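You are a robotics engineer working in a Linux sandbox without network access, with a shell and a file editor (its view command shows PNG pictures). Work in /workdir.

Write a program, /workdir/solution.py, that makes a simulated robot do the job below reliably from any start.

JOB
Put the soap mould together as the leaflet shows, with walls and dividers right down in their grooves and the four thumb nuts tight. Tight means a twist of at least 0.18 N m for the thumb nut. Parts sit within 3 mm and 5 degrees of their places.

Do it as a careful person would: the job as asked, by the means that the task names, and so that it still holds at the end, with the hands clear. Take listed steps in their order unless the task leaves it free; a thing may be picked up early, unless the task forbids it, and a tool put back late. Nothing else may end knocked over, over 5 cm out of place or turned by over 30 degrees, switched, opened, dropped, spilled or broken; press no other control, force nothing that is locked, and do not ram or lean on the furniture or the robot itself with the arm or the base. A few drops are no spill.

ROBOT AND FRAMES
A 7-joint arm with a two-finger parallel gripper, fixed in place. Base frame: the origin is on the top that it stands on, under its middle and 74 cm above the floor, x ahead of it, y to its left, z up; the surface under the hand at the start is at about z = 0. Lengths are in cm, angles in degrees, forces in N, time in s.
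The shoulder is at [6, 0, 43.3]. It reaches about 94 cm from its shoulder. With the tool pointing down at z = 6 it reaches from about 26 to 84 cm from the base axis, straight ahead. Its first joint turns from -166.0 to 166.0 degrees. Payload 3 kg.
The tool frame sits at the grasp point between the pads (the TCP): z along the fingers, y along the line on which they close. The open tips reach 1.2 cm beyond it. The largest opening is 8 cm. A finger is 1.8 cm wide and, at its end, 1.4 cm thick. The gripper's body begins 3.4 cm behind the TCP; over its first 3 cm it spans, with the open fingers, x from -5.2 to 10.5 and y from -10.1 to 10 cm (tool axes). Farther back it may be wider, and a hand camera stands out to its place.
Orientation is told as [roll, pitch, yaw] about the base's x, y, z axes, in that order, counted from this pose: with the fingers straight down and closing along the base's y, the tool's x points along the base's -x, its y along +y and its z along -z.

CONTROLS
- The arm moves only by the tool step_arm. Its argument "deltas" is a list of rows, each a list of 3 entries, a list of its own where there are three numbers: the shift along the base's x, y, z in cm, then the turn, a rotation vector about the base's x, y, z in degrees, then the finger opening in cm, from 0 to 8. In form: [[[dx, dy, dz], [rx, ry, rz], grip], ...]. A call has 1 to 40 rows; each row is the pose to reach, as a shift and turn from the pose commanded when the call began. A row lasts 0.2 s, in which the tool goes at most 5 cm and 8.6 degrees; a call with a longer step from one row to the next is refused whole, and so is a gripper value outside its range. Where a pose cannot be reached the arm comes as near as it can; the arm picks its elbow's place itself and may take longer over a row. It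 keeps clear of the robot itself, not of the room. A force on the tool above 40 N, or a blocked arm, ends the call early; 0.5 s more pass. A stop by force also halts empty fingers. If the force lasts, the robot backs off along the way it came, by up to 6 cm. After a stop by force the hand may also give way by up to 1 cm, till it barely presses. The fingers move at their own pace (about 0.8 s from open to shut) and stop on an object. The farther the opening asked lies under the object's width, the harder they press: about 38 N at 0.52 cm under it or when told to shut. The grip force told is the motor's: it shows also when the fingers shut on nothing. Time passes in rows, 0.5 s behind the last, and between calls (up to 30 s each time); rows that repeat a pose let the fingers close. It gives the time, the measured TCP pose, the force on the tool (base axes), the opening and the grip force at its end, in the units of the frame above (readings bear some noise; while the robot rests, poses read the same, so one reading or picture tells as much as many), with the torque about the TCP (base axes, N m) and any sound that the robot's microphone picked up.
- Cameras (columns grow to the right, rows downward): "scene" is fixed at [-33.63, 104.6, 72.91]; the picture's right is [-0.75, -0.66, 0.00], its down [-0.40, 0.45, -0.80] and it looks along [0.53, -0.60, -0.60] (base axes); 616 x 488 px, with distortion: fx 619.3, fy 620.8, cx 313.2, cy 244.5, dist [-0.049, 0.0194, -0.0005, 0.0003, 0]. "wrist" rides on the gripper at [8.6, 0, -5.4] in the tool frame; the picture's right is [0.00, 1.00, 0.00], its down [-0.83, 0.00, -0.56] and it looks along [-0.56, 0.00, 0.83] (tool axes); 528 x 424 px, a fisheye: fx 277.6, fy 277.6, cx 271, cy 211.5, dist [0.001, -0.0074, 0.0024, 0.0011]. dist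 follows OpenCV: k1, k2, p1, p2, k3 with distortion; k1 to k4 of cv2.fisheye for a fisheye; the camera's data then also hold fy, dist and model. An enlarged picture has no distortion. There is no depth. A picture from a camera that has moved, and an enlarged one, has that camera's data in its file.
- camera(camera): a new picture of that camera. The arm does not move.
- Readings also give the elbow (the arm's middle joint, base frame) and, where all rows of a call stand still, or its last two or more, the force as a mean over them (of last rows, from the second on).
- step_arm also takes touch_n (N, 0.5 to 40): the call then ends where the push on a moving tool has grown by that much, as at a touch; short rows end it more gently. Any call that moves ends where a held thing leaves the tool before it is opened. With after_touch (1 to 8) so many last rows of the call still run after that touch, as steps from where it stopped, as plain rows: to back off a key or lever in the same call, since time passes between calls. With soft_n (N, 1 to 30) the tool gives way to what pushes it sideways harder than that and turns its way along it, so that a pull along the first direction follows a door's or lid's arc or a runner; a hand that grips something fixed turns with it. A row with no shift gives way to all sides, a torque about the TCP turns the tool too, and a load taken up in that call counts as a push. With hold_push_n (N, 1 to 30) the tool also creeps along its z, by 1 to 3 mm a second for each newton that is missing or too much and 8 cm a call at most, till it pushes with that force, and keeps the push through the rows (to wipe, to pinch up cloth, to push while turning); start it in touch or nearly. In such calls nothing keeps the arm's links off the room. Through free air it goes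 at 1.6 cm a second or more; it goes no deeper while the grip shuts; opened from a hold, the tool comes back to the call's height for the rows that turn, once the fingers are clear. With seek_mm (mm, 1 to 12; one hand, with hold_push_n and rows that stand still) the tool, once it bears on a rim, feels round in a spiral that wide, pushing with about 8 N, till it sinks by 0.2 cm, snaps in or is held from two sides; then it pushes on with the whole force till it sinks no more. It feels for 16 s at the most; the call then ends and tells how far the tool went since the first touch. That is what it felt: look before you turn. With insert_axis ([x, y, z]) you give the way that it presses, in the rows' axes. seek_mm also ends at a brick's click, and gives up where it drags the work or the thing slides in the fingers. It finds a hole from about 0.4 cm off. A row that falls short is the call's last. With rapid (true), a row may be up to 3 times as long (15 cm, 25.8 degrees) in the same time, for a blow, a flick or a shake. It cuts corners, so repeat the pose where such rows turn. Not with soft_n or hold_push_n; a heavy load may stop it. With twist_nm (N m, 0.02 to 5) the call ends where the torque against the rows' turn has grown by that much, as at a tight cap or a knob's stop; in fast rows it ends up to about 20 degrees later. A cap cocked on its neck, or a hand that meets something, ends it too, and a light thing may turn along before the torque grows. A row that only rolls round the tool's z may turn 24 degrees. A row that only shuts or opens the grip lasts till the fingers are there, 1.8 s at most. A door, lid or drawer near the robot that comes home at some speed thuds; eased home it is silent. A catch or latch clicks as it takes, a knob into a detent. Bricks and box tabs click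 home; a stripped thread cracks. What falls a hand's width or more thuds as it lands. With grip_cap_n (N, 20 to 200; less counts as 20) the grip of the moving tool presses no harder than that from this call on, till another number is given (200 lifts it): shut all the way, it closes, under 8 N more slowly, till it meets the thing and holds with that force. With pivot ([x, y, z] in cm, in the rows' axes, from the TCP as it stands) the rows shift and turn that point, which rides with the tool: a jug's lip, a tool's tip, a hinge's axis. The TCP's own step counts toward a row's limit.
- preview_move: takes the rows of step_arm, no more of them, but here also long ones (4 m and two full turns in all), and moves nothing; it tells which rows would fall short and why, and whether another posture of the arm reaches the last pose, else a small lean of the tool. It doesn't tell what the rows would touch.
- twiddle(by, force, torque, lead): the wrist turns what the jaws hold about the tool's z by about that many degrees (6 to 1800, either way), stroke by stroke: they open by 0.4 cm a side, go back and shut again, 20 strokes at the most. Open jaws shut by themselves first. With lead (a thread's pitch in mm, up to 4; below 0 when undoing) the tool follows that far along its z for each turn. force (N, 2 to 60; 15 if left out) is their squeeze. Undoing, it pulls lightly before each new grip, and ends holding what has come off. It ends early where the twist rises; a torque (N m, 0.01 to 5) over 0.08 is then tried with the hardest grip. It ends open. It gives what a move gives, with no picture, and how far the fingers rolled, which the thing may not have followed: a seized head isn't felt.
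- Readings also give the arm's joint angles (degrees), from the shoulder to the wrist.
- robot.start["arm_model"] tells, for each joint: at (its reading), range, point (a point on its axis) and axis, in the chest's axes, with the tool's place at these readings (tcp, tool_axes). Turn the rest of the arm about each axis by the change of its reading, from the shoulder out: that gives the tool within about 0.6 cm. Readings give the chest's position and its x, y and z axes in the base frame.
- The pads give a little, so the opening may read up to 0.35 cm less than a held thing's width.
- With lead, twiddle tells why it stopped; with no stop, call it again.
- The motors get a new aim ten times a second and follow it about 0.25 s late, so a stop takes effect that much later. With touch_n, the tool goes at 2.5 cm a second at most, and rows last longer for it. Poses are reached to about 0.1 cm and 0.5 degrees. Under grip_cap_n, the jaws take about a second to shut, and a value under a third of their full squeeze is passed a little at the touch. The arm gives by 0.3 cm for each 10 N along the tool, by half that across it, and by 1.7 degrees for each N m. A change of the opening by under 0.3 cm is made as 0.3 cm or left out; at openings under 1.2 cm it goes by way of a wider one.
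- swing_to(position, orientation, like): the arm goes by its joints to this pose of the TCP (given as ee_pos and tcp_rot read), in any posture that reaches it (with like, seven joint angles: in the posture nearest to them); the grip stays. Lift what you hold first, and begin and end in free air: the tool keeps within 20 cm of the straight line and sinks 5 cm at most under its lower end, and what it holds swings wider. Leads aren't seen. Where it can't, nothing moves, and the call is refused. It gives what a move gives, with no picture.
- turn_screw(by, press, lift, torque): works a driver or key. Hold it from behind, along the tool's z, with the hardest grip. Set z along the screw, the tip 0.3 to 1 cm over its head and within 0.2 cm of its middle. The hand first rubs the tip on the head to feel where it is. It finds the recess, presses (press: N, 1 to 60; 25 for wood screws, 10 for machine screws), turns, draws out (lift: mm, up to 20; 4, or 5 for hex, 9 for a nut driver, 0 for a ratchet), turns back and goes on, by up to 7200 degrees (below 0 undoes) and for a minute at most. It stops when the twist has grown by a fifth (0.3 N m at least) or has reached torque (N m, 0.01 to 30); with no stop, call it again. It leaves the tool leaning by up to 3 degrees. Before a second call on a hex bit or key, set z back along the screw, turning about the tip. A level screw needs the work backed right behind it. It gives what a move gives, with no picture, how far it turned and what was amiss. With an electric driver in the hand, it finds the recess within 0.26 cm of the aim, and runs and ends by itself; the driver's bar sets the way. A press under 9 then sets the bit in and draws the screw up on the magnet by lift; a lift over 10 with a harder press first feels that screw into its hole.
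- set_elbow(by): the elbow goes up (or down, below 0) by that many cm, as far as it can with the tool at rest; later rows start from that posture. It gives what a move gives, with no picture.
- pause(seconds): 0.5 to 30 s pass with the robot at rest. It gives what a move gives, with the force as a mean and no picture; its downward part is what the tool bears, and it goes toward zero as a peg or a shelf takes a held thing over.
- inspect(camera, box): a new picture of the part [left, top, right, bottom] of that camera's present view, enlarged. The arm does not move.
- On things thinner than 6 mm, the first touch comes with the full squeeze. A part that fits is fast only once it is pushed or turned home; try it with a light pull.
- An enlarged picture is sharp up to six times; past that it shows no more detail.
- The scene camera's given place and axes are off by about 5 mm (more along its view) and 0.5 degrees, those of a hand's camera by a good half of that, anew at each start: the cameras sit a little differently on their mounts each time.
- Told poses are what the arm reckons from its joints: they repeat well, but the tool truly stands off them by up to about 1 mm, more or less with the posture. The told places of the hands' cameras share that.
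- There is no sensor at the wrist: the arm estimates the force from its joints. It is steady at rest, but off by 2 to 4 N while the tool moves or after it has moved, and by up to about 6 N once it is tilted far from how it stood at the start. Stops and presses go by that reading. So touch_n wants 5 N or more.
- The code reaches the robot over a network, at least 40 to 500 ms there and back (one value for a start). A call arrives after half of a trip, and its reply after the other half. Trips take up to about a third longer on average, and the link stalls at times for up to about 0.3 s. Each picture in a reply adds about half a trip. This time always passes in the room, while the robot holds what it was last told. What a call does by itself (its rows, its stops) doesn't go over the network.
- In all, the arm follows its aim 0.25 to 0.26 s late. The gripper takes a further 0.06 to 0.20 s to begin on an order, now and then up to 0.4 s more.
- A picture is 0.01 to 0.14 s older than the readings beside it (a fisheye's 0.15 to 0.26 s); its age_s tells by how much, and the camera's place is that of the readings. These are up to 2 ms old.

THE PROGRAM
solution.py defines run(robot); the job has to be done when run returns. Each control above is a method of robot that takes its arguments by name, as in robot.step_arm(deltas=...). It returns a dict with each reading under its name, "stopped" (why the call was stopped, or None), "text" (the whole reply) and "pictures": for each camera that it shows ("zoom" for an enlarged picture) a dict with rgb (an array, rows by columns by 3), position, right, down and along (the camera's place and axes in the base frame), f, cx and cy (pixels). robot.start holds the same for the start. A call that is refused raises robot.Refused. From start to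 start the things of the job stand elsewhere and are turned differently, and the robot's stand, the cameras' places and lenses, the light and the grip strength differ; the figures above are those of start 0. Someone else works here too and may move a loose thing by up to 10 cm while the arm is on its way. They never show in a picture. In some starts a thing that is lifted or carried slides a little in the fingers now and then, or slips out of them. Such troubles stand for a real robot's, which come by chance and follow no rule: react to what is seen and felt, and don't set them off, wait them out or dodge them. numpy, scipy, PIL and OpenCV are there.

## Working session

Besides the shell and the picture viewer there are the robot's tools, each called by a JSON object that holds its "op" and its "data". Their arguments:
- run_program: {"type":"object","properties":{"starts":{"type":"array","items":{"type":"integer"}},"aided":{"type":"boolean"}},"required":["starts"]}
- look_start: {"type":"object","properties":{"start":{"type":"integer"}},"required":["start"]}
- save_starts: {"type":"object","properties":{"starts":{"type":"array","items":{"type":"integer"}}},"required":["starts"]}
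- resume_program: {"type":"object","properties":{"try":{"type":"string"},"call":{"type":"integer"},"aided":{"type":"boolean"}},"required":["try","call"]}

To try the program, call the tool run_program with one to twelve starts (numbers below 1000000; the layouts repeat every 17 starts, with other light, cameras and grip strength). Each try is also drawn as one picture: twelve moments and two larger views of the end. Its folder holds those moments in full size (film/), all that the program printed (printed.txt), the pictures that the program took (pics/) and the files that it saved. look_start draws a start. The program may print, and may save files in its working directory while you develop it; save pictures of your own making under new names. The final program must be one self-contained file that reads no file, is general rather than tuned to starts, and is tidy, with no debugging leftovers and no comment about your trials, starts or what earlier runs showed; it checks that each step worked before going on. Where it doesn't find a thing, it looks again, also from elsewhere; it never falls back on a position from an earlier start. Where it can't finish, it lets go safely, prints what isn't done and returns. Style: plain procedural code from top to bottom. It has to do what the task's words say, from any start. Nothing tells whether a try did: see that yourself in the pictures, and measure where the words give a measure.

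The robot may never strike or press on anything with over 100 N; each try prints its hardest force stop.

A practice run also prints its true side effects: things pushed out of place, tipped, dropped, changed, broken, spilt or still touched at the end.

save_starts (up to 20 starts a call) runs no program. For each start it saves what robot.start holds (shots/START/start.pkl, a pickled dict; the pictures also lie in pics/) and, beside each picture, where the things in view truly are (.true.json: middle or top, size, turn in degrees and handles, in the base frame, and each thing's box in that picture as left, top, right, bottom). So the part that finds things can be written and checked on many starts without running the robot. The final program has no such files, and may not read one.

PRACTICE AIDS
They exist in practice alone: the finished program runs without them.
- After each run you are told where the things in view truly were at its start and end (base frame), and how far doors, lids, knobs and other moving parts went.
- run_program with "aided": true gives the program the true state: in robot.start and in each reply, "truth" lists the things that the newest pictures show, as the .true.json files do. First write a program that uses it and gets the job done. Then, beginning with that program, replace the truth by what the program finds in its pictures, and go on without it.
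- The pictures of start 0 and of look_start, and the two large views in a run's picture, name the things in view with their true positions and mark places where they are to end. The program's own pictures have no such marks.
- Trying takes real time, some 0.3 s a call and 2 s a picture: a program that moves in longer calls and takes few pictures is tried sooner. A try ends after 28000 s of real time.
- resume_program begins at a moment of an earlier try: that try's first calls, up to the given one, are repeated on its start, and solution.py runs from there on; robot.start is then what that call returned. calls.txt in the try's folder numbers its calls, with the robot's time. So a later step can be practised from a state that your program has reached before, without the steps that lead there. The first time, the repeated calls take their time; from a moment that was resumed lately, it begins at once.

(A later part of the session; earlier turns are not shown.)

```bash
cd /workdir && ls && wc -l src/*.py dev/*.py && cat src/10_head.py src/20_arm.py
```

```text
__pycache__
dev
mk.sh
pics
runs
shots
solution.py
src
start0
   127 src/10_head.py
   207 src/20_arm.py
   105 src/30_cam.py
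   232 src/40_see.py
   300 src/50_find.py
   289 src/60_handle.py
   227 src/70_job.py
    95 dev/base.py
    17 dev/e1.py
     9 dev/e10.py
    26 dev/e2.py
    28 dev/e3.py
    17 dev/e4.py
    12 dev/e5.py
    34 dev/e6.py
    49 dev/e7.py
    47 dev/e8.py
    16 dev/e9.py
    39 dev/hooks.py
    14 dev/mont.py
    17 dev/off.py
    17 dev/setup.py
    20 dev/t1.py
    45 dev/t2.py
     7 dev/t3.py
    43 dev/t4.py
    20 dev/t5.py
    18 dev/t6.py
    22 dev/t7.py
    16 dev/t8.py
    10 dev/truth.py
  2125 total
"""Puts the soap mould together: side walls, end walls, dividers, clamp bars, thumb nuts.

Lengths are in cm and angles in degrees. A pose is a 4 x 4 matrix. A part's own frame sits in the
middle of its top face, with x along its length, y toward its grooves and z up.
"""
import itertools
from types import SimpleNamespace as Record

import cv2
import numpy as np
from scipy import ndimage
from scipy.optimize import least_squares
from scipy.spatial.transform import Rotation

# The kit. Notches are (place along the length, width, depth) and holes (place, radius). A part is
# held so far off its middle and so deep under its top; it starts to engage so high over its seat.
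BASE = Record(name="base", size=(26.6, 17.2, 0.2), stuff="white", notches=[], holes=[])
SIDE = Record(name="side wall", count=2, size=(26.0, 2.0, 4.5), stuff="wood", offset=1.0, depth=1.6, entry=6.4,
              notches=[(-9.6, 1.3, 0.6), (0.0, 0.5, 0.6), (9.6, 1.3, 0.6)], holes=[(-11.2, 0.375), (11.2, 0.375)])
END = Record(name="end wall", count=2, size=(12.7, 1.2, 4.5), stuff="wood", offset=0.0, depth=1.6, entry=4.5,
             notches=[(0.0, 0.5, 0.4)], holes=[])
LONG = Record(name="long divider", count=1, size=(18.7, 0.4, 4.4), stuff="blue", offset=1.0, depth=1.6, entry=4.5,
              notches=[(0.0, 0.5, 0.4)], holes=[])
SHORT = Record(name="short divider", count=1, size=(12.7, 0.4, 4.4), stuff="blue", offset=-1.7, depth=1.6, entry=4.5,
               notches=[], holes=[])
BAR = Record(name="clamp bar", count=2, size=(17.0, 3.4, 1.2), stuff="red", offset=0.0, depth=-0.12, entry=1.9,
             notches=[], holes=[(-6.8, 0.4), (6.8, 0.4)])
NUT = Record(name="thumb nut", count=4, size=(2.6, 2.6, 2.4), stuff="black", entry=0.7, notches=[], holes=[])
STUD = Record(name="stud", size=(0.6, 0.6, 0.7), stuff="white", notches=[], holes=[])
KIT = [SIDE, END, LONG, SHORT, BAR, NUT]
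STUD_U, STUD_V, STUD_HEIGHT = 11.2, 6.8, 6.4
KNOB_RADIUS, KNOB_HEIGHT, COLLAR_RADIUS, THREAD_LEAD = 1.27, 1.25, 0.85, 1.0
BOARD_TOP, BASE_TOP = 1.2, 3.2
BOARD = ((-40.0, -19.5, -BASE_TOP), (40.0, 13.5, BOARD_TOP - BASE_TOP))
ON_FLAT = (0.3, 0.3, 0.003, 0.01, 0.01, 1.5)

# Colour weights that are higher on a stuff than round it, and their least sum for each unit of brightness.
LIKENESS = {"white": np.array([0, 0, 1.0]), "wood": np.array([0, 1.0, -1.0]), "blue": np.array([-1.0, 0, 1.0]),
            "red": np.array([1.0, -1.7, 0]), "black": np.array([-1.0, 0, 0])}
LEAST = {"white": 0.75, "wood": 0.15, "blue": 0.15, "red": -0.05}

# The robot: its hand as boxes in the tool frame, its camera's mount and the stand under it.
TIP = 1.2
HAND_BOXES = [((-2.1, -10.1, -10.0), (2.1, 10.1, -3.4)), ((-5.2, -1.7, -8.2), (-3.0, 1.7, -4.6)),
              ((-4.5, -4.5, -17.0), (4.5, 4.5, -10.0))]
CAMERA_OUTLINE = [(7.6, -6.3), (8.6, -5.6), (9.6, -5.0), (10.9, -7.0), (9.0, -8.3), (6.0, -7.4), (4.0, -8.4)]
LENS = np.array([8.6, 0.0, -5.43])
STAND = ((-20.5, -12.5, 6.8), (15.2, 21.3, 10.2))
SHOULDER = np.array([6.0, 0.0])
DOWN = np.diag([-1.0, 1.0, -1.0])
UP = np.array([0.0, 0.0, 1.0])
TRAVEL_Z = 15.5

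S = Record()


class Trouble(Exception):
    """A step did not work out."""


# ---------------------------------------------------------------- poses

def turn(vector):
    return cv2.Rodrigues(np.radians(np.array(vector, float)))[0]


def turn_vector(matrix):
    return Rotation.from_matrix(matrix).as_rotvec(degrees=True)


def pose(place=(0, 0, 0), axes=np.eye(3)):
    result = np.eye(4)
    result[:3, :3], result[:3, 3] = axes, place
    return result


def level(place, yaw=0.0):
    return pose(place, turn([0, 0, yaw]))


def hand_down(place, yaw):
    """The tool pointing down, its camera looking toward the given yaw."""
    return pose(place, turn([0, 0, yaw]) @ DOWN)


def shifted(frame, shift):
    return pose(frame[:3, 3] + shift, frame[:3, :3])


def apply(frame, points):
    return np.asarray(points, float) @ frame[:3, :3].T + frame[:3, 3]


def inv(frame):
    return np.linalg.inv(frame)


def unit(vector):
    return vector / (np.linalg.norm(vector, axis=-1, keepdims=True) + 1e-12)


def heading(vector):
    return np.degrees(np.arctan2(vector[1], vector[0]))


def wrap(angle, low=-180.0):
    return (angle - low) % 360 + low


def tilt(frame):
    return np.degrees(np.arccos(np.clip(frame[2, 2], -1, 1)))


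def level_way(yaw):
    return np.array([np.cos(np.radians(yaw)), np.sin(np.radians(yaw)), 0.0])


def nudged(frame, change):
    """A pose shifted along and turned about its own axes."""
    return frame @ pose(change[:3], turn(change[3:]))


def apart(a, b):
    """The level distance between two poses."""
    return np.linalg.norm(a[:2, 3] - b[:2, 3])


# ---------------------------------------------------------------- reach and clearance

def forward(joints):
    """The tool's pose, the Jacobian and the joints' places for given joint angles."""
    model, frame, axes, places = S.model, pose(S.chest), [], []
    for axis, point, angle in zip(model["axis"], model["point"], np.asarray(joints) - model["at"]):
        axis = unit(np.array(axis))
        axes.append(frame[:3, :3] @ axis)
        places.append(apply(frame, point))
        rotation = turn(axis * angle)
        frame = frame @ pose(point - rotation @ point, rotation)
    tool = frame @ pose(model["tcp"], np.array(model["tool_axes"]).T)
    axes, places = np.array(axes), np.array(places)
    return tool, np.vstack([np.cross(axes, tool[:3, 3] - places).T, 30 * axes.T]), places


def posture(tool):
    """Joint angles with the elbow up that reach a pose, or None."""
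    low, high = np.array(S.model["range"]).T + np.array([[2, 2, 2, 24, 2, 2, 8], [-2, -2, -2, -1, -2, -2, -8]])
    bearing = heading(tool[:2, 3] - SHOULDER)
    joints = np.array([bearing, 25, 0, 115, 0, 40, wrap(bearing + 90 - heading(tool[:, 1]), -225)])
    for count in range(45):
        now, jacobian, _ = forward(joints)
        error = np.r_[tool[:3, 3] - now[:3, 3], 30 * np.radians(turn_vector(tool[:3, :3] @ now[:3, :3].T))]
        if count > 12 and np.linalg.norm(error) < 0.03:
            return joints
        pull = -np.radians(joints) * [0, 0, 0.3, 0, 0.15, 0, 0] * (count < 25)
        damping = np.eye(6) * (4 if count < 10 else 0.3)
        change = pull + jacobian.T @ np.linalg.solve(jacobian @ jacobian.T + damping, error - jacobian @ pull)
        joints = np.clip(joints + np.degrees(change) / max(1, abs(change).max() / 0.3), low, high)
    return None


def box(frame, low, high):
    """A box as the way into its frame and its half sizes."""
    low, high = np.array(low, float), np.array(high, float)
    return inv(frame @ pose((low + high) / 2)), (high - low) / 2


def part_box(kind, frame):
    length, width, height = kind.size
    return box(frame, (-length / 2, -width / 2, -height), (length / 2, width / 2, 0))


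def box_points(low, high, gap):
    sides = [np.linspace(a, b, int(np.ceil((b - a) / gap)) + 1) for a, b in zip(low, high)]
    points = np.stack(np.meshgrid(*sides), -1).reshape(-1, 3)
    return points[(np.isclose(points, low) | np.isclose(points, high)).any(1)]


def part_points(kind):
    length, width, height = kind.size
    return box_points((-length / 2, -width / 2, -height), (length / 2, width / 2, 0), 0.8)


def finger_boxes(opening):
    half = opening / 2
    one = [((-0.9, half, -1.0), (0.9, half + 1.4, TIP)), ((-1.05, half + 0.8, -3.4), (1.05, half + 2.5, -1.0))]
    return one + [((low[0], -high[1], low[2]), (high[0], -low[1], high[2])) for low, high in one]


def hand_points(opening):
    return np.vstack([S.body_points] + [box_points(low, high, 0.7) for low, high in finger_boxes(opening)])


def gaps(points, boxes):
    """Each point's distance to the nearest box or the table; below zero inside."""
    result = points[:, 2].copy()
    for into, half in boxes:
        out = abs(apply(into, points)) - half
        result = np.minimum(result, np.linalg.norm(np.maximum(out, 0), axis=1) + np.minimum(out.max(1), 0))
    return result


def part_boxes(parts, margin=0.0):
    return [(into, half + [margin, margin, 0]) for into, half in (part_box(part.kind, part.pose) for part in parts)]


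def obstacles(skip=None):
    """Boxes round everything known, except for one part."""
    return S.fixtures + part_boxes([part for part in S.loose + S.fitted if part is not skip])


def clearance(tool, opening, skip=None):
    """The room round the fingers, or that round the hand less a margin if this is less."""
    near = [(into, half) for into, half in obstacles(skip) if (abs(apply(into, tool[:3, 3])) < half + 20).all()]
    room = gaps(apply(tool, hand_points(opening)), near)
    room[:len(S.body_points)] -= 0.4
    return room.min()


def reachable(tool):
    """Whether the arm reaches a pose with its wrist clear of things."""
    wrist = apply(tool, [0, 0, -20.7]) - [*SHOULDER, S.chest[2]]
    joints = posture(tool) if np.linalg.norm(wrist) < 82 else None
    return joints is not None and gaps(forward(joints)[2][5:7], S.fixtures).min() > 6.5


# ---------------------------------------------------------------- moving

def measured():
    axes = Rotation.from_euler("xyz", S.reading["tcp_rot"], degrees=True).as_matrix() @ DOWN
    return pose(S.reading["ee_pos"], axes)


def run_rows(poses, opening=None, **options):
    """Sends the tool through the poses; tells whether it got to the last one unhindered."""
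    opening = S.opening if opening is None else opening
    start = S.aim
    rows = [[(row[:3, 3] - start[:3, 3]).tolist(), turn_vector(row[:3, :3] @ start[:3, :3].T).tolist(),
             float(opening)] for row in poses]
    S.reading = S.robot.step_arm(deltas=rows, **options)
    S.opening, now = opening, measured()
    off = np.linalg.norm(now[:3, 3] - poses[-1][:3, 3])
    twist = np.linalg.norm(turn_vector(now[:3, :3] @ poses[-1][:3, :3].T))
    if not S.reading["stopped"] and off < 0.7 and twist < 2.5 and "hold_push_n" not in options:
        S.aim = poses[-1]
        return True
    S.aim = now
    if apart(start, poses[-1]) < 0.01 and apart(start, now) < 0.25 and twist < 1.5:
        S.aim = pose([*start[:2, 3], now[2, 3]], poses[-1][:3, :3])
    return False


def line(start, end, stride=3.0, swing=7.0):
    shift, spin = end[:3, 3] - start[:3, 3], turn_vector(end[:3, :3] @ start[:3, :3].T)
    count = int(min(38, max(1, np.ceil(np.linalg.norm(shift) / stride), np.ceil(np.linalg.norm(spin) / swing))))
    return [pose(start[:3, 3] + shift * k / count, turn(spin * k / count) @ start[:3, :3])
            for k in range(1, count + 1)]


def move(goal, opening=None, stride=3.0, **options):
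    """A straight move; tells whether the tool arrived."""
    return run_rows(line(S.aim, goal, stride) + [goal], opening, **options)


def set_fingers(opening):
    run_rows([S.aim], opening)
    return S.reading["gripper_width"]


def overhead(tool):
    """The nearest pose in free air at travelling height with the same attitude, or None."""
    outward = unit(np.array([*(tool[:2, 3] - SHOULDER), 0]))
    sense = 1 if np.linalg.norm(tool[:2, 3] - SHOULDER) < 50 else -1
    for step in (0, 1.5, 3, 5, 7, 10, 14):
        top = shifted(tool, UP * max(0, TRAVEL_Z - tool[2, 3]) + sense * step * outward)
        if clearance(top, S.opening, S.held) > 1.0 and reachable(top):
            return top
    return None


def swing(goal, splits=2):
    """A move by the joints, cut into shorter ones where it would bulge out into something."""
    joints, now = posture(goal), np.array(S.reading["joint angles"])
    if joints is None:
        raise Trouble("a place is out of reach")
    points = hand_points(S.opening)
    if S.held is not None:
        points = np.vstack([points, apply(S.held.in_hand, part_points(S.held.kind))])
    boxes = obstacles(S.held)
    way = [forward(now + (joints - now) * share)[0] for share in np.linspace(0, 1, 13)]
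    room = [gaps(apply(tool, points), boxes).min() for tool in way]
    if splits and min(room) < min(room[0], room[-1], 3.0) - 0.6:
        middle = overhead(pose((S.aim[:3, 3] + goal[:3, 3]) / 2 + 2 * UP, way[6][:3, :3]))
        if middle is not None:
            swing(middle, splits - 1)
            swing(goal, splits - 1)
            return
    angles = Rotation.from_matrix(goal[:3, :3] @ DOWN).as_euler("xyz", degrees=True)
    try:
        S.reading = S.robot.swing_to(position=goal[:3, 3].tolist(), orientation=angles.tolist(),
                                     like=joints.tolist())
    except S.robot.Refused as refusal:
        raise Trouble(f"the arm cannot swing there ({refusal})")
    S.aim = goal
    if S.reading["stopped"] or np.linalg.norm(measured()[:3, 3] - goal[:3, 3]) > 1.0:
        S.aim = measured()
        raise Trouble(f"a move was stopped ({S.reading['stopped']})")


def rise():
    """Takes the tool up to travelling height: the way it came down, or else straight up."""
    way, S.way_out = S.way_out or [shifted(S.aim, UP * np.clip(TRAVEL_Z - S.aim[2, 3], 0, 5))], []
    if S.aim[2, 3] < TRAVEL_Z - 0.1:
        for step in way:
            if step[2, 3] > S.aim[2, 3] + 0.1 and not move(step, stride=1.5):
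                break
    if S.aim[2, 3] < TRAVEL_Z - 0.1:
        top = overhead(S.aim)
        if not move(shifted(S.aim, UP * (TRAVEL_Z - S.aim[2, 3])) if top is None else top) and S.aim[2, 3] < 13:
            raise Trouble("the way up is blocked")


def travel(goal):
    """Goes over everything to a pose in free air."""
    rise()
    if not (apart(S.aim, goal) < 6 and posture_change(goal) < 20 and move(goal)):
        swing(goal)


def posture_change(goal):
    """The largest change of a joint angle that a pose takes."""
    joints = posture(goal)
    return 999.0 if joints is None else abs(joints - S.reading["joint angles"]).max()
```

```bash
cd /workdir && cat src/30_cam.py src/40_see.py
```

```text
# ---------------------------------------------------------------- cameras

def camera_view(picture):
    """A picture with its camera's pose as told."""
    axes = np.array([picture["right"], picture["down"], picture["along"]], float).T
    told = pose(picture["position"], Rotation.from_matrix(axes).as_matrix())
    return Record(rgb=np.asarray(picture["rgb"], np.float32), told=told, pose=told,
                  focal=np.array([picture["f"], picture.get("fy", picture["f"])]),
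                  centre=np.array([picture["cx"], picture["cy"]]),
                  model=picture.get("model"), dist=picture.get("dist"), hand=[])


def wrist_view(picture):
    """A wrist picture with the calibrated camera pose, the tool's pose and the hand's boxes."""
    view = camera_view(picture)
    view.pose, view.tool = view.told @ S.lens_error, view.told @ inv(S.mount)
    width = S.reading["gripper_width"]
    view.hand = [box(view.tool, np.array(low) - 0.15, np.array(high) + 0.15)
                 for low, high in finger_boxes(width) + HAND_BOXES[:1]]
    return view


def look():
    S.robot.pause(seconds=0.5)
    return wrist_view(S.robot.camera(camera="wrist")["pictures"]["wrist"])


def look_closely(point, radius):
    """An enlarged picture of what lies within a radius of a point."""
    view = look()
    half = max(44.0, view.focal[0] * radius / np.linalg.norm(point - view.pose[:3, 3]))
    middle = np.clip(project(view, point), half + 1, np.array(view.rgb.shape[1::-1]) - half - 1)
    try:
        reply = S.robot.inspect(camera="wrist", box=[*(middle - half).tolist(), *(middle + half).tolist()])
    except S.robot.Refused:
        return view
    close = wrist_view(reply["pictures"]["zoom"])
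    close.rgb = cv2.resize(close.rgb, None, fx=0.5, fy=0.5, interpolation=cv2.INTER_AREA)
    close.focal, close.centre = close.focal / 2, close.centre / 2 - 0.25
    return close


def go_to_lookout(point, height, yaw=None, lead=0.4, unlike=None):
    """Takes the camera so high over a point and so many heights short of it, or as nearly so as it can.

    It looks toward the given yaw if there is one, and not from the same side as the view named unlike.
    """
    options = []
    start = heading(S.aim[:, 1]) - 90 if yaw is None else yaw
    for spin, share, more in itertools.product(range(-180, 180, 15), (1, 0.8, 0.65), (0, 0.2, -0.2, -0.4, 0.45)):
        lens = point + height * share * (UP - max(lead + more, 0.0) * level_way(start + spin))
        tool = hand_down(lens, start + spin) @ pose(-LENS)
        cost = abs(spin) / (150 if yaw is None else 60) + 4 * (1 - share) + 3 * abs(more)
        if unlike is not None and unit(lens - point) @ unit(unlike.pose[:3, 3] - point) > 0.87:
            cost += 6
        if 27 < np.linalg.norm(tool[:2, 3] - SHOULDER) < 79 and tool[2, 3] > TRAVEL_Z - 0.1:
            options.append((cost, tool))
    for _, tool in sorted(options, key=lambda option: option[0]):
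        if clearance(tool, 8.0) > 2.5 and reachable(tool):
            travel(tool)
            return
    raise Trouble("there is no place to look from")


def project(view, points):
    """Pixel places of points in the base frame."""
    local = (np.asarray(points, float) - view.pose[:3, 3]) @ view.pose[:3, :3]
    if view.model == "fisheye":
        radius = np.hypot(local[..., 0], local[..., 1]) + 1e-9
        angle = np.arctan2(radius, local[..., 2])
        bent = angle * np.polyval([*view.dist[::-1], 1.0], np.minimum(angle, 1.4) ** 2)
        flat = local[..., :2] * (bent / radius)[..., None]
    else:
        flat = local[..., :2] / np.maximum(local[..., 2:], 1e-3)
        if view.dist is not None:
            square = np.minimum((flat ** 2).sum(-1, keepdims=True), 3.0)
            flat = flat * np.polyval([view.dist[4], view.dist[1], view.dist[0], 1.0], square)
    return flat * view.focal + view.centre


def in_picture(view, pixels, margin=3):
    rows, columns = view.rgb.shape[:2]
    inside = ((pixels > margin) & (pixels < np.array([columns, rows]) - 1 - margin)).all(-1)
    if view.model == "fisheye":
        inside &= np.linalg.norm(pixels - view.centre, axis=-1) < 1.08 * view.focal[0]
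    return inside


def hidden(view, points, boxes):
    """Which points lie behind one of the boxes."""
    result = np.zeros(points.shape[:-1], bool)
    for into, half in boxes:
        start = apply(into, view.pose[:3, 3])
        way = apply(into, points) - start + 1e-9
        first, second = (-half - start) / way, (half - start) / way
        enter, leave = np.minimum(first, second).max(-1), np.maximum(first, second).min(-1)
        result |= (enter < leave) & (enter < 1) & (leave > 0)
    return result


def colours(view, pixels):
    pixels = pixels.astype(np.float32)
    return cv2.remap(view.rgb, pixels[..., 0], pixels[..., 1], cv2.INTER_LINEAR, borderMode=cv2.BORDER_REPLICATE)


# ---------------------------------------------------------------- fitting a part's edges to pictures

def prism_edges(corners, top, bottom, gap, closed=True):
    """Points on a prism's edges, as rows of place, direction and the two faces' normals."""
    corners = np.c_[corners, np.zeros(len(corners))]
    sides = list(zip(corners, np.roll(corners, -1, 0)))[:None if closed else -1]
    normals = [np.cross(unit(b - a), UP) for a, b in sides]
    rows = []
    for index, (a, b) in enumerate(sides):
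        length = np.linalg.norm(b - a)
        count = int(np.ceil(length / gap)) if length > 3.5 or length < 0.35 else max(3, int(2 * length / gap))
        for share in (np.arange(count) + 1) / (count + 1):
            rows.append([a + (b - a) * share + top * UP, unit(b - a), UP, normals[index]])
            if bottom is not None:
                rows.append([a + (b - a) * share + bottom * UP, unit(b - a), -UP, normals[index]])
        if bottom is not None:
            for height in np.linspace(top, bottom, int((top - bottom) / gap) + 4)[1:-1]:
                rows.append([a + height * UP, UP, normals[index - 1], normals[index]])
    return np.array(rows)


def ring(radius, count=24, middle=0.0):
    angles = np.arange(count) * 2 * np.pi / count
    return np.c_[middle + radius * np.cos(angles), radius * np.sin(angles)]


def edges_of(kind):
    """A kind's edge points, and which of them show even where both of their faces are in view."""
    if not hasattr(kind, "edges"):
        x, y, height = kind.size[0] / 2, kind.size[1] / 2, kind.size[2]
        pale = kind is BASE or kind.stuff == "wood"
        if kind is NUT:
            rows = prism_edges(ring(KNOB_RADIUS), 0, -KNOB_HEIGHT, 0.4)
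        elif kind is STUD:
            rows = prism_edges(ring(x), -0.08, -height, 0.2)
        else:
            rows = prism_edges([(-x, -y), (x, -y), (x, y), (-x, y)], 0, None if pale else -height, 0.45)
        marks = [np.zeros((0, 4, 3))]
        for place, width, depth in kind.notches:
            on_rim = (rows[:, 0, 2] == 0) & (rows[:, 0, 1] > y - depth - 0.01)
            rows = rows[~(on_rim & (abs(rows[:, 0, 0] - place) < width / 2 + 0.1))]
            a, b = place + width / 2, place - width / 2
            notch = prism_edges([(a, y), (a, y - depth), (b, y - depth), (b, y)], 0, None, 0.3, False)
            marks.append(notch[notch[:, 0, 1] > 0.01 - y])
        marks += [prism_edges(ring(radius, 10, place)[::-1], 0, None, 0.4) for place, radius in kind.holes]
        kind.edges = np.concatenate([rows] + marks)
        kind.marks = np.arange(len(kind.edges)) >= len(rows)
        kind.plain = kind.marks | pale
    return kind.edges, kind.plain


def visible_edges(view, kind, frame, blockers):
    """The edge points that a view shows, as rows of place, direction and outward direction."""
    rows, plain = edges_of(kind)
    toward = apply(inv(frame), view.pose[:3, 3]) - rows[:, 0]
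    first, second = (rows[:, 2] * toward).sum(1) > 0, (rows[:, 3] * toward).sum(1) > 0
    rows = np.stack([rows[:, 0], rows[:, 1], np.where(first[:, None], rows[:, 3], rows[:, 2])], 1)
    rows = rows[np.where(plain, first, first != second)]
    places = apply(frame, rows[:, 0] + 0.1 * rows[:, 2]) + 0.12 * UP
    return rows[in_picture(view, project(view, places), 5) & ~hidden(view, places, view.hand + blockers)]


def contrast(view, kind, frames, blockers=(), step=0.16):
    """For each of several poses, how well the part's stuff lies inside its outline and not outside."""
    rows = visible_edges(view, kind, frames[len(frames) // 2], list(blockers))[::2]
    if len(rows) < 5:
        return np.zeros(len(frames))
    frames = np.array(frames)
    inner, outer = [colours(view, project(view, (rows[:, 0] + sign * step * rows[:, 2]) @
                                          frames[:, :3, :3].transpose(0, 2, 1) + frames[:, None, :3, 3]))
                    for sign in (-1, 1)]
    rise = (inner - outer) @ LIKENESS[kind.stuff] / (inner.mean(-1) + outer.mean(-1) + 20)
    return np.clip(rise / 0.1, -0.5, 1).mean(1)


def find_edges(view, kind, frame, rows, reach):
    """Looks across each edge point for the edge; gives its pixel, the normal and whether it was found."""
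    places = apply(frame, rows[:, 0])
    pixels = project(view, places)
    along = unit(project(view, apply(frame, rows[:, 0] + 0.02 * rows[:, 1])) - pixels)
    normal = along[:, ::-1] * [1, -1]
    normal *= np.sign(((project(view, apply(frame, rows[:, 0] + 0.02 * rows[:, 2])) - pixels) * normal).sum(1))[:, None]
    scale = view.focal[0] / np.linalg.norm(places - view.pose[:3, 3], axis=1)
    widths = np.clip(reach * scale, 2.0, 25.0)[:, None]
    steps = np.arange(-np.ceil(widths.max()) - 3, np.ceil(widths.max()) + 3.1, 0.5)
    strip = sum(colours(view, (pixels + side * along)[:, None] + steps[:, None] * normal[:, None])
                for side in (-1.3, 0, 1.3)) / 3
    slope = ndimage.gaussian_filter1d(strip, 2.0, axis=1, order=1)
    falling = ndimage.gaussian_filter1d(strip @ LIKENESS[kind.stuff], 2.6, axis=1, order=1) < 0
    strength = np.linalg.norm(slope, axis=2)
    relative = strength / (ndimage.gaussian_filter1d(strip.mean(2), 4.0, axis=1) + 15)
    peak = (strength >= ndimage.maximum_filter1d(strength, 5, axis=1)) & falling & (relative > 0.014)
    merit = peak * (abs(steps) <= widths) * np.sqrt(np.minimum(relative, 0.12)) * np.exp(-(steps / widths) ** 2)
    best, each = np.clip(merit.argmax(1), 1, len(steps) - 2), np.arange(len(rows))
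    before, at, after = (strength[each, best + k] for k in (-1, 0, 1))
    offset = steps[best] + 0.25 * np.clip((before - after) / (before - 2 * at + after - 1e-9), -1, 1)
    return pixels + offset[:, None] * normal, normal, merit.max(1) > 0, scale


def misfit(view, frame, rows, sighting):
    pixels, normal, found, _ = sighting
    return ((project(view, apply(frame, rows[:, 0])) - pixels) * normal).sum(1) * found


def fit(views, kind, guess, leeway, blockers=(), reaches=(0.5, 0.25, 0.12, 0.1)):
    """Fits a part's pose to its edges; gives the pose and the share of edge points that agree.

    The leeway tells how far the guess may be off along and about the part's own axes.
    """
    leeway, change, agree = np.array(leeway, float), np.zeros(6), []
    for reach in reaches:
        frame = nudged(guess, change * leeway)
        shown = [(view, visible_edges(view, kind, frame, list(blockers))) for view in views]
        seen = [(view, rows, find_edges(view, kind, frame, rows, reach)) for view, rows in shown if len(rows) > 3]
        if not seen:
            return guess, 0.0
        slack = np.concatenate([np.maximum(0.5, 0.2 * reach * sighting[3]) for _, _, sighting in seen])

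        def errors(trial):
            off = np.concatenate([misfit(view, nudged(guess, trial * leeway), rows, sighting)
                                  for view, rows, sighting in seen]) / slack
            return np.r_[np.sign(off) * np.sqrt(np.log1p(off ** 2)), 1.5 * trial]

        change = least_squares(errors, change, method="lm", max_nfev=70).x
        agree = [sighting[2] & (abs(misfit(view, nudged(guess, change * leeway), rows, sighting))
                                < 0.7 + 0.03 * sighting[3]) for view, rows, sighting in seen]
    agree = np.concatenate(agree)
    return nudged(guess, change * leeway), agree.sum() / max(len(agree), 20)


def settle(views, kind, guess, spans, blockers=()):
    """The pose of most contrast on a grid of changes about a guess; spans are (reach, step) for each axis."""
    grids = [np.arange(-reach, reach + 1e-6, step) for reach, step in spans]
    frames = [nudged(guess, np.array(change)) for change in itertools.product(*grids)]
    return frames[int(np.argmax(sum(contrast(view, kind, frames, blockers) for view in views)))]


# ---------------------------------------------------------------- finding things anywhere in a picture

def plan_view(view, middle, radius, grain, blockers=()):
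    """The picture laid out on the level plane through a point, and where it shows that plane."""
    steps = np.arange(-radius, radius + 1e-6, grain)
    points = np.stack([*np.meshgrid(steps, steps), np.zeros((len(steps),) * 2)], -1) + middle
    pixels = project(view, points)
    valid = in_picture(view, pixels)
    coarse = hidden(view, points[::3, ::3], view.hand + list(blockers))
    valid &= ~np.repeat(np.repeat(coarse, 3, 0), 3, 1)[:len(steps), :len(steps)]
    return colours(view, pixels), valid, points


def aim_point(view, height):
    """The middle of what a camera sees well of a level plane."""
    ahead, drop = view.pose[:3, 2], view.pose[2, 3] - height
    reach = drop * ahead[:2] / max(-ahead[2], 0.3) * (0.5 if view.model == "fisheye" else 1.0)
    return np.array([*(view.pose[:2, 3] + reach), height])


def strips(view, kind, top, blockers=()):
    """Level poses at which a strip of the kind's length, width and stuff stands out, the best first."""
    middle, grain = aim_point(view, top), 0.4 if kind is BASE else 0.2
    flat, valid, _ = plan_view(view, middle, 160 * grain, grain, blockers)
    layers = np.dstack([flat @ LIKENESS[kind.stuff].astype(np.float32), flat.mean(2), valid]).astype(np.float32)
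    size, centre = len(layers), (len(layers) - 1) / 2
    length, width = (int(round(side / grain)) | 1 for side in kind.size[:2])
    aside = int(round((kind.size[1] / 2 + (0.9 if kind.size[1] > 3 else 0.4)) / grain))
    beyond, found = length // 2 + 7, []
    for angle in np.arange(0, 180, 2.0 if kind.size[1] < 3 else 4.0):
        spin = cv2.getRotationMatrix2D((centre, centre), angle, 1)
        turned = cv2.blur(cv2.warpAffine(layers, spin, (size, size)), (3, 1))
        inside = cv2.blur(turned, (1, max(1, width - 2)))
        flanks = np.maximum(np.roll(turned[..., 0], aside, 0), np.roll(turned[..., 0], -aside, 0))
        shown = np.roll(turned[..., 2], aside, 0) * np.roll(turned[..., 2], -aside, 0) > 0.9
        ridge = np.clip((inside[..., 0] - flanks) / (0.14 * inside[..., 1] + 2), 0, 1)
        ridge *= shown & (inside[..., 0] > LEAST[kind.stuff] * inside[..., 1])
        more = cv2.blur(np.where(shown, ridge, np.float32(0.4)), (9, 1))
        score = cv2.blur(ridge, (length, 1)) - 0.4 * (np.roll(more, beyond, 1) + np.roll(more, -beyond, 1))
        for _ in range(3):
            row, column = np.unravel_index(score.argmax(), score.shape)
            if score[row, column] < 0.5:
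                break
            place = (cv2.invertAffineTransform(spin) @ [column, row, 1] - centre) * grain
            found.append((float(score[row, column]), level(middle + [*place, 0], angle)))
            score[max(0, row - width - 4):row + width + 4, max(0, column - length):column + length] = 0
    best = []
    for score, frame in sorted(found, key=lambda item: -item[0]):
        if not any(overlap(kind, frame, kind, other) for _, other in best):
            best.append((score, frame))
    return best[:3]


def overlap(kind, frame, other_kind, other_frame):
    """Whether two parts, seen from above, lie for a good part in the same place."""
    spine = np.outer(np.linspace(-0.5, 0.5, 9), [kind.size[0] - 1, 0, 0])
    local = apply(inv(other_frame) @ frame, spine)
    return (abs(local[:, :2]) < np.array(other_kind.size[:2]) / 2 + 0.8).all(1).mean() > 0.3


def dark_spots(view, top, blockers):
    """Places where a black thing of a nut's size stands out, each with a score."""
    flat, valid, points = plan_view(view, aim_point(view, top), 32.0, 0.2, blockers)
    shade = np.log(cv2.GaussianBlur(flat, (0, 0), 1.0)[..., 0] + 10)
    inside = cv2.GaussianBlur(shade, (0, 0), 2.5)
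    around = np.sort([np.roll(shade, offset.astype(int), (0, 1)) for offset in np.round(ring(10.5, 16))], 0)
    tint = cv2.GaussianBlur(flat[..., 0] - flat[..., 2], (0, 0), 2.0)
    score = (around[3:10].mean(0) - inside) * (abs(tint) < 11) * ndimage.binary_erosion(valid, iterations=8)
    peaks = (score > 0.3) & (score == ndimage.maximum_filter(score, 19))
    return list(zip(score[peaks], points[peaks]))


def calibrate(views, guess):
    """Fits the wrist camera's mounting error and the base's pose to views of the base from several sides."""
    leeway, change = np.array([0.4, 0.4, 0.4, 0.5, 0.5, 0.5, 2, 2, 3]), np.zeros(9)

    def place(trial):
        S.lens_error = nudged(pose(), (trial * leeway)[:6])
        for view in views:
            view.pose = view.told @ S.lens_error
        return guess @ level([*(trial * leeway)[6:8], 0], trial[8] * leeway[8])

    def errors(trial):
        frame = place(trial)
        off = np.concatenate([misfit(view, frame, rows, sighting) for view, rows, sighting in seen]) / slack
        return np.r_[np.sign(off) * np.sqrt(np.log1p(off ** 2)), trial]

    for reach in (1.5, 0.8, 0.3, 0.15, 0.12):
        frame, slack = place(change), max(0.4, 3 * reach)
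        shown = [(view, visible_edges(view, BASE, frame, obstacles())) for view in views]
        seen = [(view, rows, find_edges(view, BASE, frame, rows, reach)) for view, rows in shown if len(rows) > 3]
        change = least_squares(errors, change, method="lm", max_nfev=100).x
    return fit(views, BASE, place(change), ON_FLAT, obstacles(), (0.12,))
```

```bash
cd /workdir && cat src/50_find.py
```

```text
# ---------------------------------------------------------------- the work place

def ground(points):
    """The height of the table, the board or the base under points."""
    local = apply(inv(S.base), points)[..., :2]
    on_board = ((local > BOARD[0][:2]) & (local < BOARD[1][:2])).all(-1)
    return np.where((abs(local) < (13.5, 8.8)).all(-1), BASE_TOP, np.where(on_board, BOARD_TOP, 0.0))


def set_base(frame):
    """Notes the base's pose, and boxes round the stand, the leaflet, the board and what is fixed on it."""
    S.base, low = frame, BOARD[1][2]
    S.screens = [box(pose(), *STAND), box(frame @ pose([0, 14.5, -BASE_TOP], turn([-27, 0, 0])), (-24, 0, 0), (24, 3, 30))]
    S.fixtures = S.screens + S.racks + [box(frame, *BOARD), box(frame, (-13.5, -8.8, low), (13.5, 8.8, 0))]
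    for u, v in itertools.product((-1, 1), repeat=2):
        S.fixtures.append(box(frame @ pose([12.4 * u, 7.7 * v, low]), (-2.3, -2.3, 0), (2.3, 2.3, 1.2)))
        S.fixtures.append(box(frame @ pose([STUD_U * u, STUD_V * v, 0]), (-0.3, -0.3, 0), (0.3, 0.3, STUD_HEIGHT)))


def base_in(view):
    for score, frame in strips(view, BASE, BASE_TOP):
        frame, quality = fit([view], BASE, frame, (1, 1, 0.5, 0.3, 0.3, 3), reaches=(1.2, 0.6, 0.3))
        if score > 0.6 and quality > 0.6:
            return level([*frame[:2, 3], BASE_TOP], heading(frame[:, 0]))
    return None


def find_base():
    """Finds the base, tells its front from its back and calibrates the wrist camera on it."""
    height, frame = 34.0, None
    move(shifted(S.aim, UP * max(0.0, height - S.aim[2, 3])))
    bearing = heading(S.aim[:2, 3] - SHOULDER)
    for spin in (0, -40, 40, -80, 80, -120, 120):
        if spin and abs(bearing + spin) < 150:
            swing(hand_down([*(SHOULDER + 44 * level_way(bearing + spin)[:2]), height], bearing + spin), 0)
        frame = base_in(look())
        if frame is None:
            frame = base_in(camera_view(S.robot.camera(camera="scene")["pictures"]["scene"]))
        if frame is not None:
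            break
    else:
        raise Trouble("the mould's base is nowhere to be seen")
    if frame[:2, 1] @ (frame[:2, 3] - SHOULDER) < 0:
        frame = frame @ level((0, 0, 0), 180)
    go_to_lookout(frame[:3, 3], height + 3, heading(frame[:, 0]) + 180, 0.15)
    views = [look()]
    rims = apply(frame, [[(u, v, BOARD[1][2]) for u in range(-12, 13)] for v in (-16.5, 16.5)])
    colour = np.median(colours(views[0], project(views[0], rims)), axis=1)
    paleness = colour[:, 2] / (colour[:, 0] + 1)
    if paleness[0] > paleness[1] + 0.15:
        frame = frame @ level((0, 0, 0), 180)
    set_base(frame)
    for spin in (270, 180, 90):
        go_to_lookout(frame[:3, 3], 26.0, heading(frame[:, 0]) + spin, 0.33)
        views.append(look())
    frame, quality = calibrate(views, frame)
    if quality < 0.6:
        raise Trouble("the mould's base cannot be measured")
    set_base(frame)
    return views


def remeasure_mould(view, leeway, blockers=()):
    """Brings the poses of the base and of the fitted walls, dividers and bars up to date."""
    flat = (leeway, leeway, 0.003, 0.01, 0.01, 4 * leeway)
    reaches = (2 * leeway + 0.1, 0.15, 0.1)
    frame, quality = fit([view], BASE, S.base, flat, part_boxes(S.fitted + S.loose, 0.05) + list(blockers), reaches)
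    if quality > 0.5:
        for part in S.fitted:
            part.pose = frame @ inv(S.base) @ part.pose
        set_base(frame)
    for part in S.fitted:
        if part.kind is not NUT:
            others = part_boxes([other for other in S.fitted if other is not part]) + list(blockers)
            frame, quality = fit([view], part.kind, part.pose, np.minimum(flat, (0.1, 0.1, 1, 1, 1, 0.4)), others, reaches)
            if quality > 0.5:
                part.pose = frame


def look_at_mould():
    go_to_lookout(apply(S.base, [0, 0, 4.5]), 18.0, heading(S.base[:, 1]), 0.52)
    view = look()
    remeasure_mould(view, 0.2)
    return view


# ---------------------------------------------------------------- the loose parts

def of_kind(parts, kind):
    return [part for part in parts if part.kind is kind]


def missing(kind):
    return kind.count - len(of_kind(S.loose + S.fitted, kind))


def forget(part):
    S.loose = [other for other in S.loose if other is not part]


def within_work(point):
    u, v, _ = apply(inv(S.base), point)
    return abs(u) < 62 and -42 < v < 22 and not any(np.linalg.norm(point[:2] - spot) < 1.5 for spot in S.false_spots)


def sightings(views, kind):
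    """Where the views show a part of this kind that is not yet known, the likeliest first."""
    known = S.loose + S.fitted
    found = []
    if kind in (BAR, NUT):
        masks = S.screens + part_boxes(known, 0.8) + [box(S.base, (-14.2, -9.5, -2), (14.2, 9.5, 0))]
    else:
        masks = S.screens
    for view in views:
        if kind is NUT:
            found += [(score, pose(point), view) for score, point in dark_spots(view, 2.4, masks)]
            continue
        for score, frame in strips(view, kind, BOARD_TOP + kind.size[2] - 0.2 * (kind is BAR), masks):
            leeway = (0.7, 0.5, 0.6, 8, 4, 2) if kind is BAR else (0.5, 0.3, 0.4, 0.01, 0.01, 2)
            better, quality = fit([view], kind, frame, leeway)
            if score > 0.7 and (kind is BAR or quality > 0.55):
                found.append((score + 0.5 * quality, frame if kind is BAR else better, view))
    found = [item for item in found if within_work(item[1][:3, 3])]
    if kind is NUT:
        found = [(sum(other for other, near, _ in found if apart(frame, near) < 1.8) + score, frame, view)
                 for score, frame, view in found]
    return [(frame, view) for _, frame, view in sorted(found, key=lambda item: -item[0])]


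def note_parts(views, kinds):
    for kind in kinds:
        for frame, view in sightings(views, kind) if missing(kind) else []:
            if missing(kind) and not any(overlap(kind, frame, part.kind, part.pose) for part in S.loose + S.fitted):
                S.loose.append(Record(kind=kind, pose=frame))
                if kind in (SIDE, END):
                    S.loose[-1].pose = grooves_right([view], kind, frame)


def search(kinds, views=(), near=None):
    """Looks from one place after another till no part of these kinds is missing."""
    places = [(-31, -2), (31, -2), (0, -19), (-44, -6), (44, -6), (-20, -22), (20, -22), (0, 0), (0, -30), (-24, 6), (24, 6)]
    points = apply(S.base, [(u, v, 0) for u, v in places])
    if near is not None:
        points = [near] + sorted(points, key=lambda point: np.linalg.norm(point - near))
    views = list(views)
    for number, point in enumerate(points):
        try:
            go_to_lookout(point, 26.0, None, 0.4)
        except Trouble:
            continue
        views.append(look())
        if near is not None or number >= 2:
            note_parts(views, kinds)
            views = []
            if not any(missing(kind) for kind in kinds):
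                return


def note_racks():
    """The thin parts stand between low blocks on the board."""
    for part in S.loose:
        if part.kind in (END, LONG, SHORT):
            length, width, height = part.kind.size
            S.racks.append(box(part.pose, (1.5 - length / 2, -width / 2 - 1.1, -height), (length / 2 - 1.5, width / 2 + 1.1, 1.2 - height)))
    set_base(S.base)


def grooves_right(views, kind, frame):
    """The pose, turned end for end if the grooves show on its other side."""
    spots = np.array([(place + along, kind.size[1] / 2 - share * depth, 0) for place, width, depth in kind.notches
                      for along in (-0.1, 0.1) for share in (0.4, 0.6)])
    lead = 0.0
    for view in views:
        places = apply(frame, [spots, spots * [1, -1, 1]])
        pixels = project(view, places)
        shown = (in_picture(view, pixels) & ~hidden(view, places, view.hand)).all(0)
        tint = np.log(np.maximum(colours(view, pixels) @ LIKENESS[kind.stuff], 0) + 10)
        lead += ((tint[1] - tint[0]) * shown).sum()
    return frame if lead >= 0 else frame @ level((0, 0, 0), 180)


def measure_standing(part):
    """Measures a wall or divider from above, looking along it."""
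    kind, yaw = part.kind, heading(part.pose[:, 0])
    tools = [hand_down([*part.pose[:2, 3], TRAVEL_Z], yaw + spin) for spin in (0, 180)]
    go_to_lookout(part.pose[:3, 3], 15.5, heading(min(tools, key=posture_change)[:, 1]) - 90, 0.6)
    view = look()
    frame = level([*part.pose[:2, 3], ground(part.pose[:3, 3]) + kind.size[2]], yaw)
    frame = settle([view], kind, frame, [(0.9, 0.3), (0.9, 0.15), (0, 1), (0, 1), (0, 1), (3, 1.5)])
    for _ in range(2):
        frame, quality = fit([view], kind, frame, (0.6, 0.2, 0.02, 0.01, 0.05, 1.5))
        if kind in (SIDE, END):
            frame = grooves_right([view], kind, frame)
    return frame, quality, view


def measure_bar(part):
    """Measures a bar, which may lie tilted on the board's edge, from both of its sides."""
    yaw, middle = heading(part.pose[:, 0]), np.array([*part.pose[:2, 3], 2.0])
    go_to_lookout(middle, 21.0, None, 0.45)
    views = [look()]
    go_to_lookout(middle, 21.0, yaw + 90 if (views[0].pose[:3, 3] - middle) @ part.pose[:3, 1] > 0 else yaw - 90, 0.45, views[0])
    views.append(look())
    blockers = S.screens + part_boxes([other for other in S.loose + S.fitted if other is not part])
    frame = settle(views, BAR, level(middle, yaw), [(1.2, 0.4), (1.2, 0.3), (0.8, 0.8), (0, 1), (0, 1), (4, 2)], blockers)
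    starts = [(0, 0), (0, 6), (0, -6), (20, 0), (-20, 0), (10, 4), (10, -4), (-10, 4), (-10, -4)]
    frame, quality = max((fit(views, BAR, nudged(frame, (0, 0, 0, roll, pitch, 0)), (0.6, 0.5, 0.6, 8, 4, 2), blockers)
                          for roll, pitch in starts), key=lambda result: result[1])
    flat = level([*frame[:2, 3], ground(frame[:3, 3]) + BAR.size[2]], heading(frame[:, 0]))
    flat, flat_quality = fit(views, BAR, flat, ON_FLAT, blockers)
    if flat_quality > quality - 0.04:
        frame, quality = flat, flat_quality
    return frame, quality, views[-1]


def hull_mask(pixels, shape):
    mask = np.zeros(shape, np.uint8)
    cv2.fillConvexPoly(mask, cv2.convexHull(np.round(pixels * 16).astype(np.int32)), 255, cv2.LINE_AA, 4)
    return mask.astype(np.float32) / 255


def nut_rims():
    return [np.array([(*corner, -height) for corner in ring(radius) for height in heights]) for radius, heights in
            ((KNOB_RADIUS, (0, KNOB_HEIGHT)), (COLLAR_RADIUS, (KNOB_HEIGHT, NUT.size[2])))]


def nut_likeness(view, frames, middle):
    """For each way a nut may rest, a map of how well it fits the view at each level shift from a point."""
    grain, span = 0.08, 26
    flat, valid, _ = plan_view(view, middle, 56 * grain, grain)
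    red, blue = (cv2.GaussianBlur(flat[..., channel], (0, 0), 0.8) for channel in (0, 2))
    shade, tint = np.log(red + 6), (red - blue) / (red + 12)
    limit = (np.percentile(shade[28:-28, 28:-28], 8) + np.percentile(shade, 55)) / 2
    black = np.clip((limit - shade) / 0.2, -1, 1) * valid
    brass = np.clip((tint - 0.25) / 0.12, -1, 1) * valid
    lens, maps = view.pose[:3, 3], []
    for frame in frames:
        masks = []
        for rim in nut_rims():
            points = apply(frame, rim)
            points = lens + (points - lens) * ((middle[2] - lens[2]) / (points[:, 2:] - lens[2]))
            masks.append(hull_mask((points - middle)[:, :2] / grain + 56 - span, (113 - 2 * span,) * 2))
        knob, collar = masks
        if apply(inv(frame), lens)[2] < -KNOB_HEIGHT:
            knob = knob * (1 - collar)
        else:
            collar = collar * (1 - knob)
        maps.append(cv2.matchTemplate(black.astype(np.float32), knob, cv2.TM_CCORR) +
                    0.4 * cv2.matchTemplate(brass.astype(np.float32), collar, cv2.TM_CCORR))
    return np.array(maps) * grain ** 2, (np.arange(2 * span + 1) - span) * grain


def nut_pose(views, middle):
    """The pose in which a nut near a point best fits the views, and how well it does."""
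    floors = np.unique(ground(middle + np.c_[ring(1.8, 8), np.zeros(8)]))
    rests = [(0, 0), (180, 0)] + list(itertools.product((70, 90), range(0, 360, 15)))
    frames = []
    for floor, (lean, yaw) in itertools.product(floors, rests):
        frame = level((0, 0, 0), yaw) @ pose(axes=turn([0, lean, 0])) @ pose([0, 0, KNOB_HEIGHT / 2])
        frames.append(shifted(frame, [*middle[:2], floor - apply(frame, np.vstack(nut_rims()))[:, 2].min()]))
    results = [nut_likeness(view, frames, np.array([*middle[:2], floors.mean() + 1.3])) for view in views]
    total, shifts = sum(maps for maps, _ in results) / len(views), results[0][1]
    index, row, column = np.unravel_index(total.argmax(), total.shape)
    return shifted(frames[index], [shifts[column], shifts[row], 0]), total.max() / 5.5


def measure_nut(part):
    """Measures a nut from two sides: where it is, and whether it stands, lies or is upside down."""
    middle, views = np.array([*apply(part.pose, [0, 0, -KNOB_HEIGHT / 2])[:2], 2.0]), []
    for lead in (0.5, 0.15):
        go_to_lookout(middle, 20.0, None, lead, views[0] if views else None)
        views.append(look_closely(middle, 5.0))
    frame, quality = nut_pose(views, middle)
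    if tilt(frame) < 1:
        frame, _ = fit(views, NUT, frame, (0.1, 0.1, 0.02, 1, 1, 0.01), reaches=(0.15, 0.1))
    return frame, quality, views[-1]


def locate(kind):
    """A loose part of this kind, freshly measured from close by."""
    near = None
    for _ in range(8):
        if not of_kind(S.loose, kind):
            search([kind], near=S.base[:3, 3] if near is None else near)
        if not of_kind(S.loose, kind):
            S.false_spots = []
            continue
        part = max(of_kind(S.loose, kind), key=lambda other: (other is S.last, other.pose[1, 3]))
        measure = measure_nut if kind is NUT else measure_bar if kind is BAR else measure_standing
        frame, quality, _ = measure(part)
        trace("located", kind.name, frame, quality)
        if quality > (0.7 if kind.stuff in ("wood", "blue") else 0.45):
            part.pose, S.last = frame, part
            return part
        forget(part)
        near = part.pose[:3, 3]
        S.false_spots.append(near[:2])
    raise Trouble(f"no {kind.name} is to be found")
```

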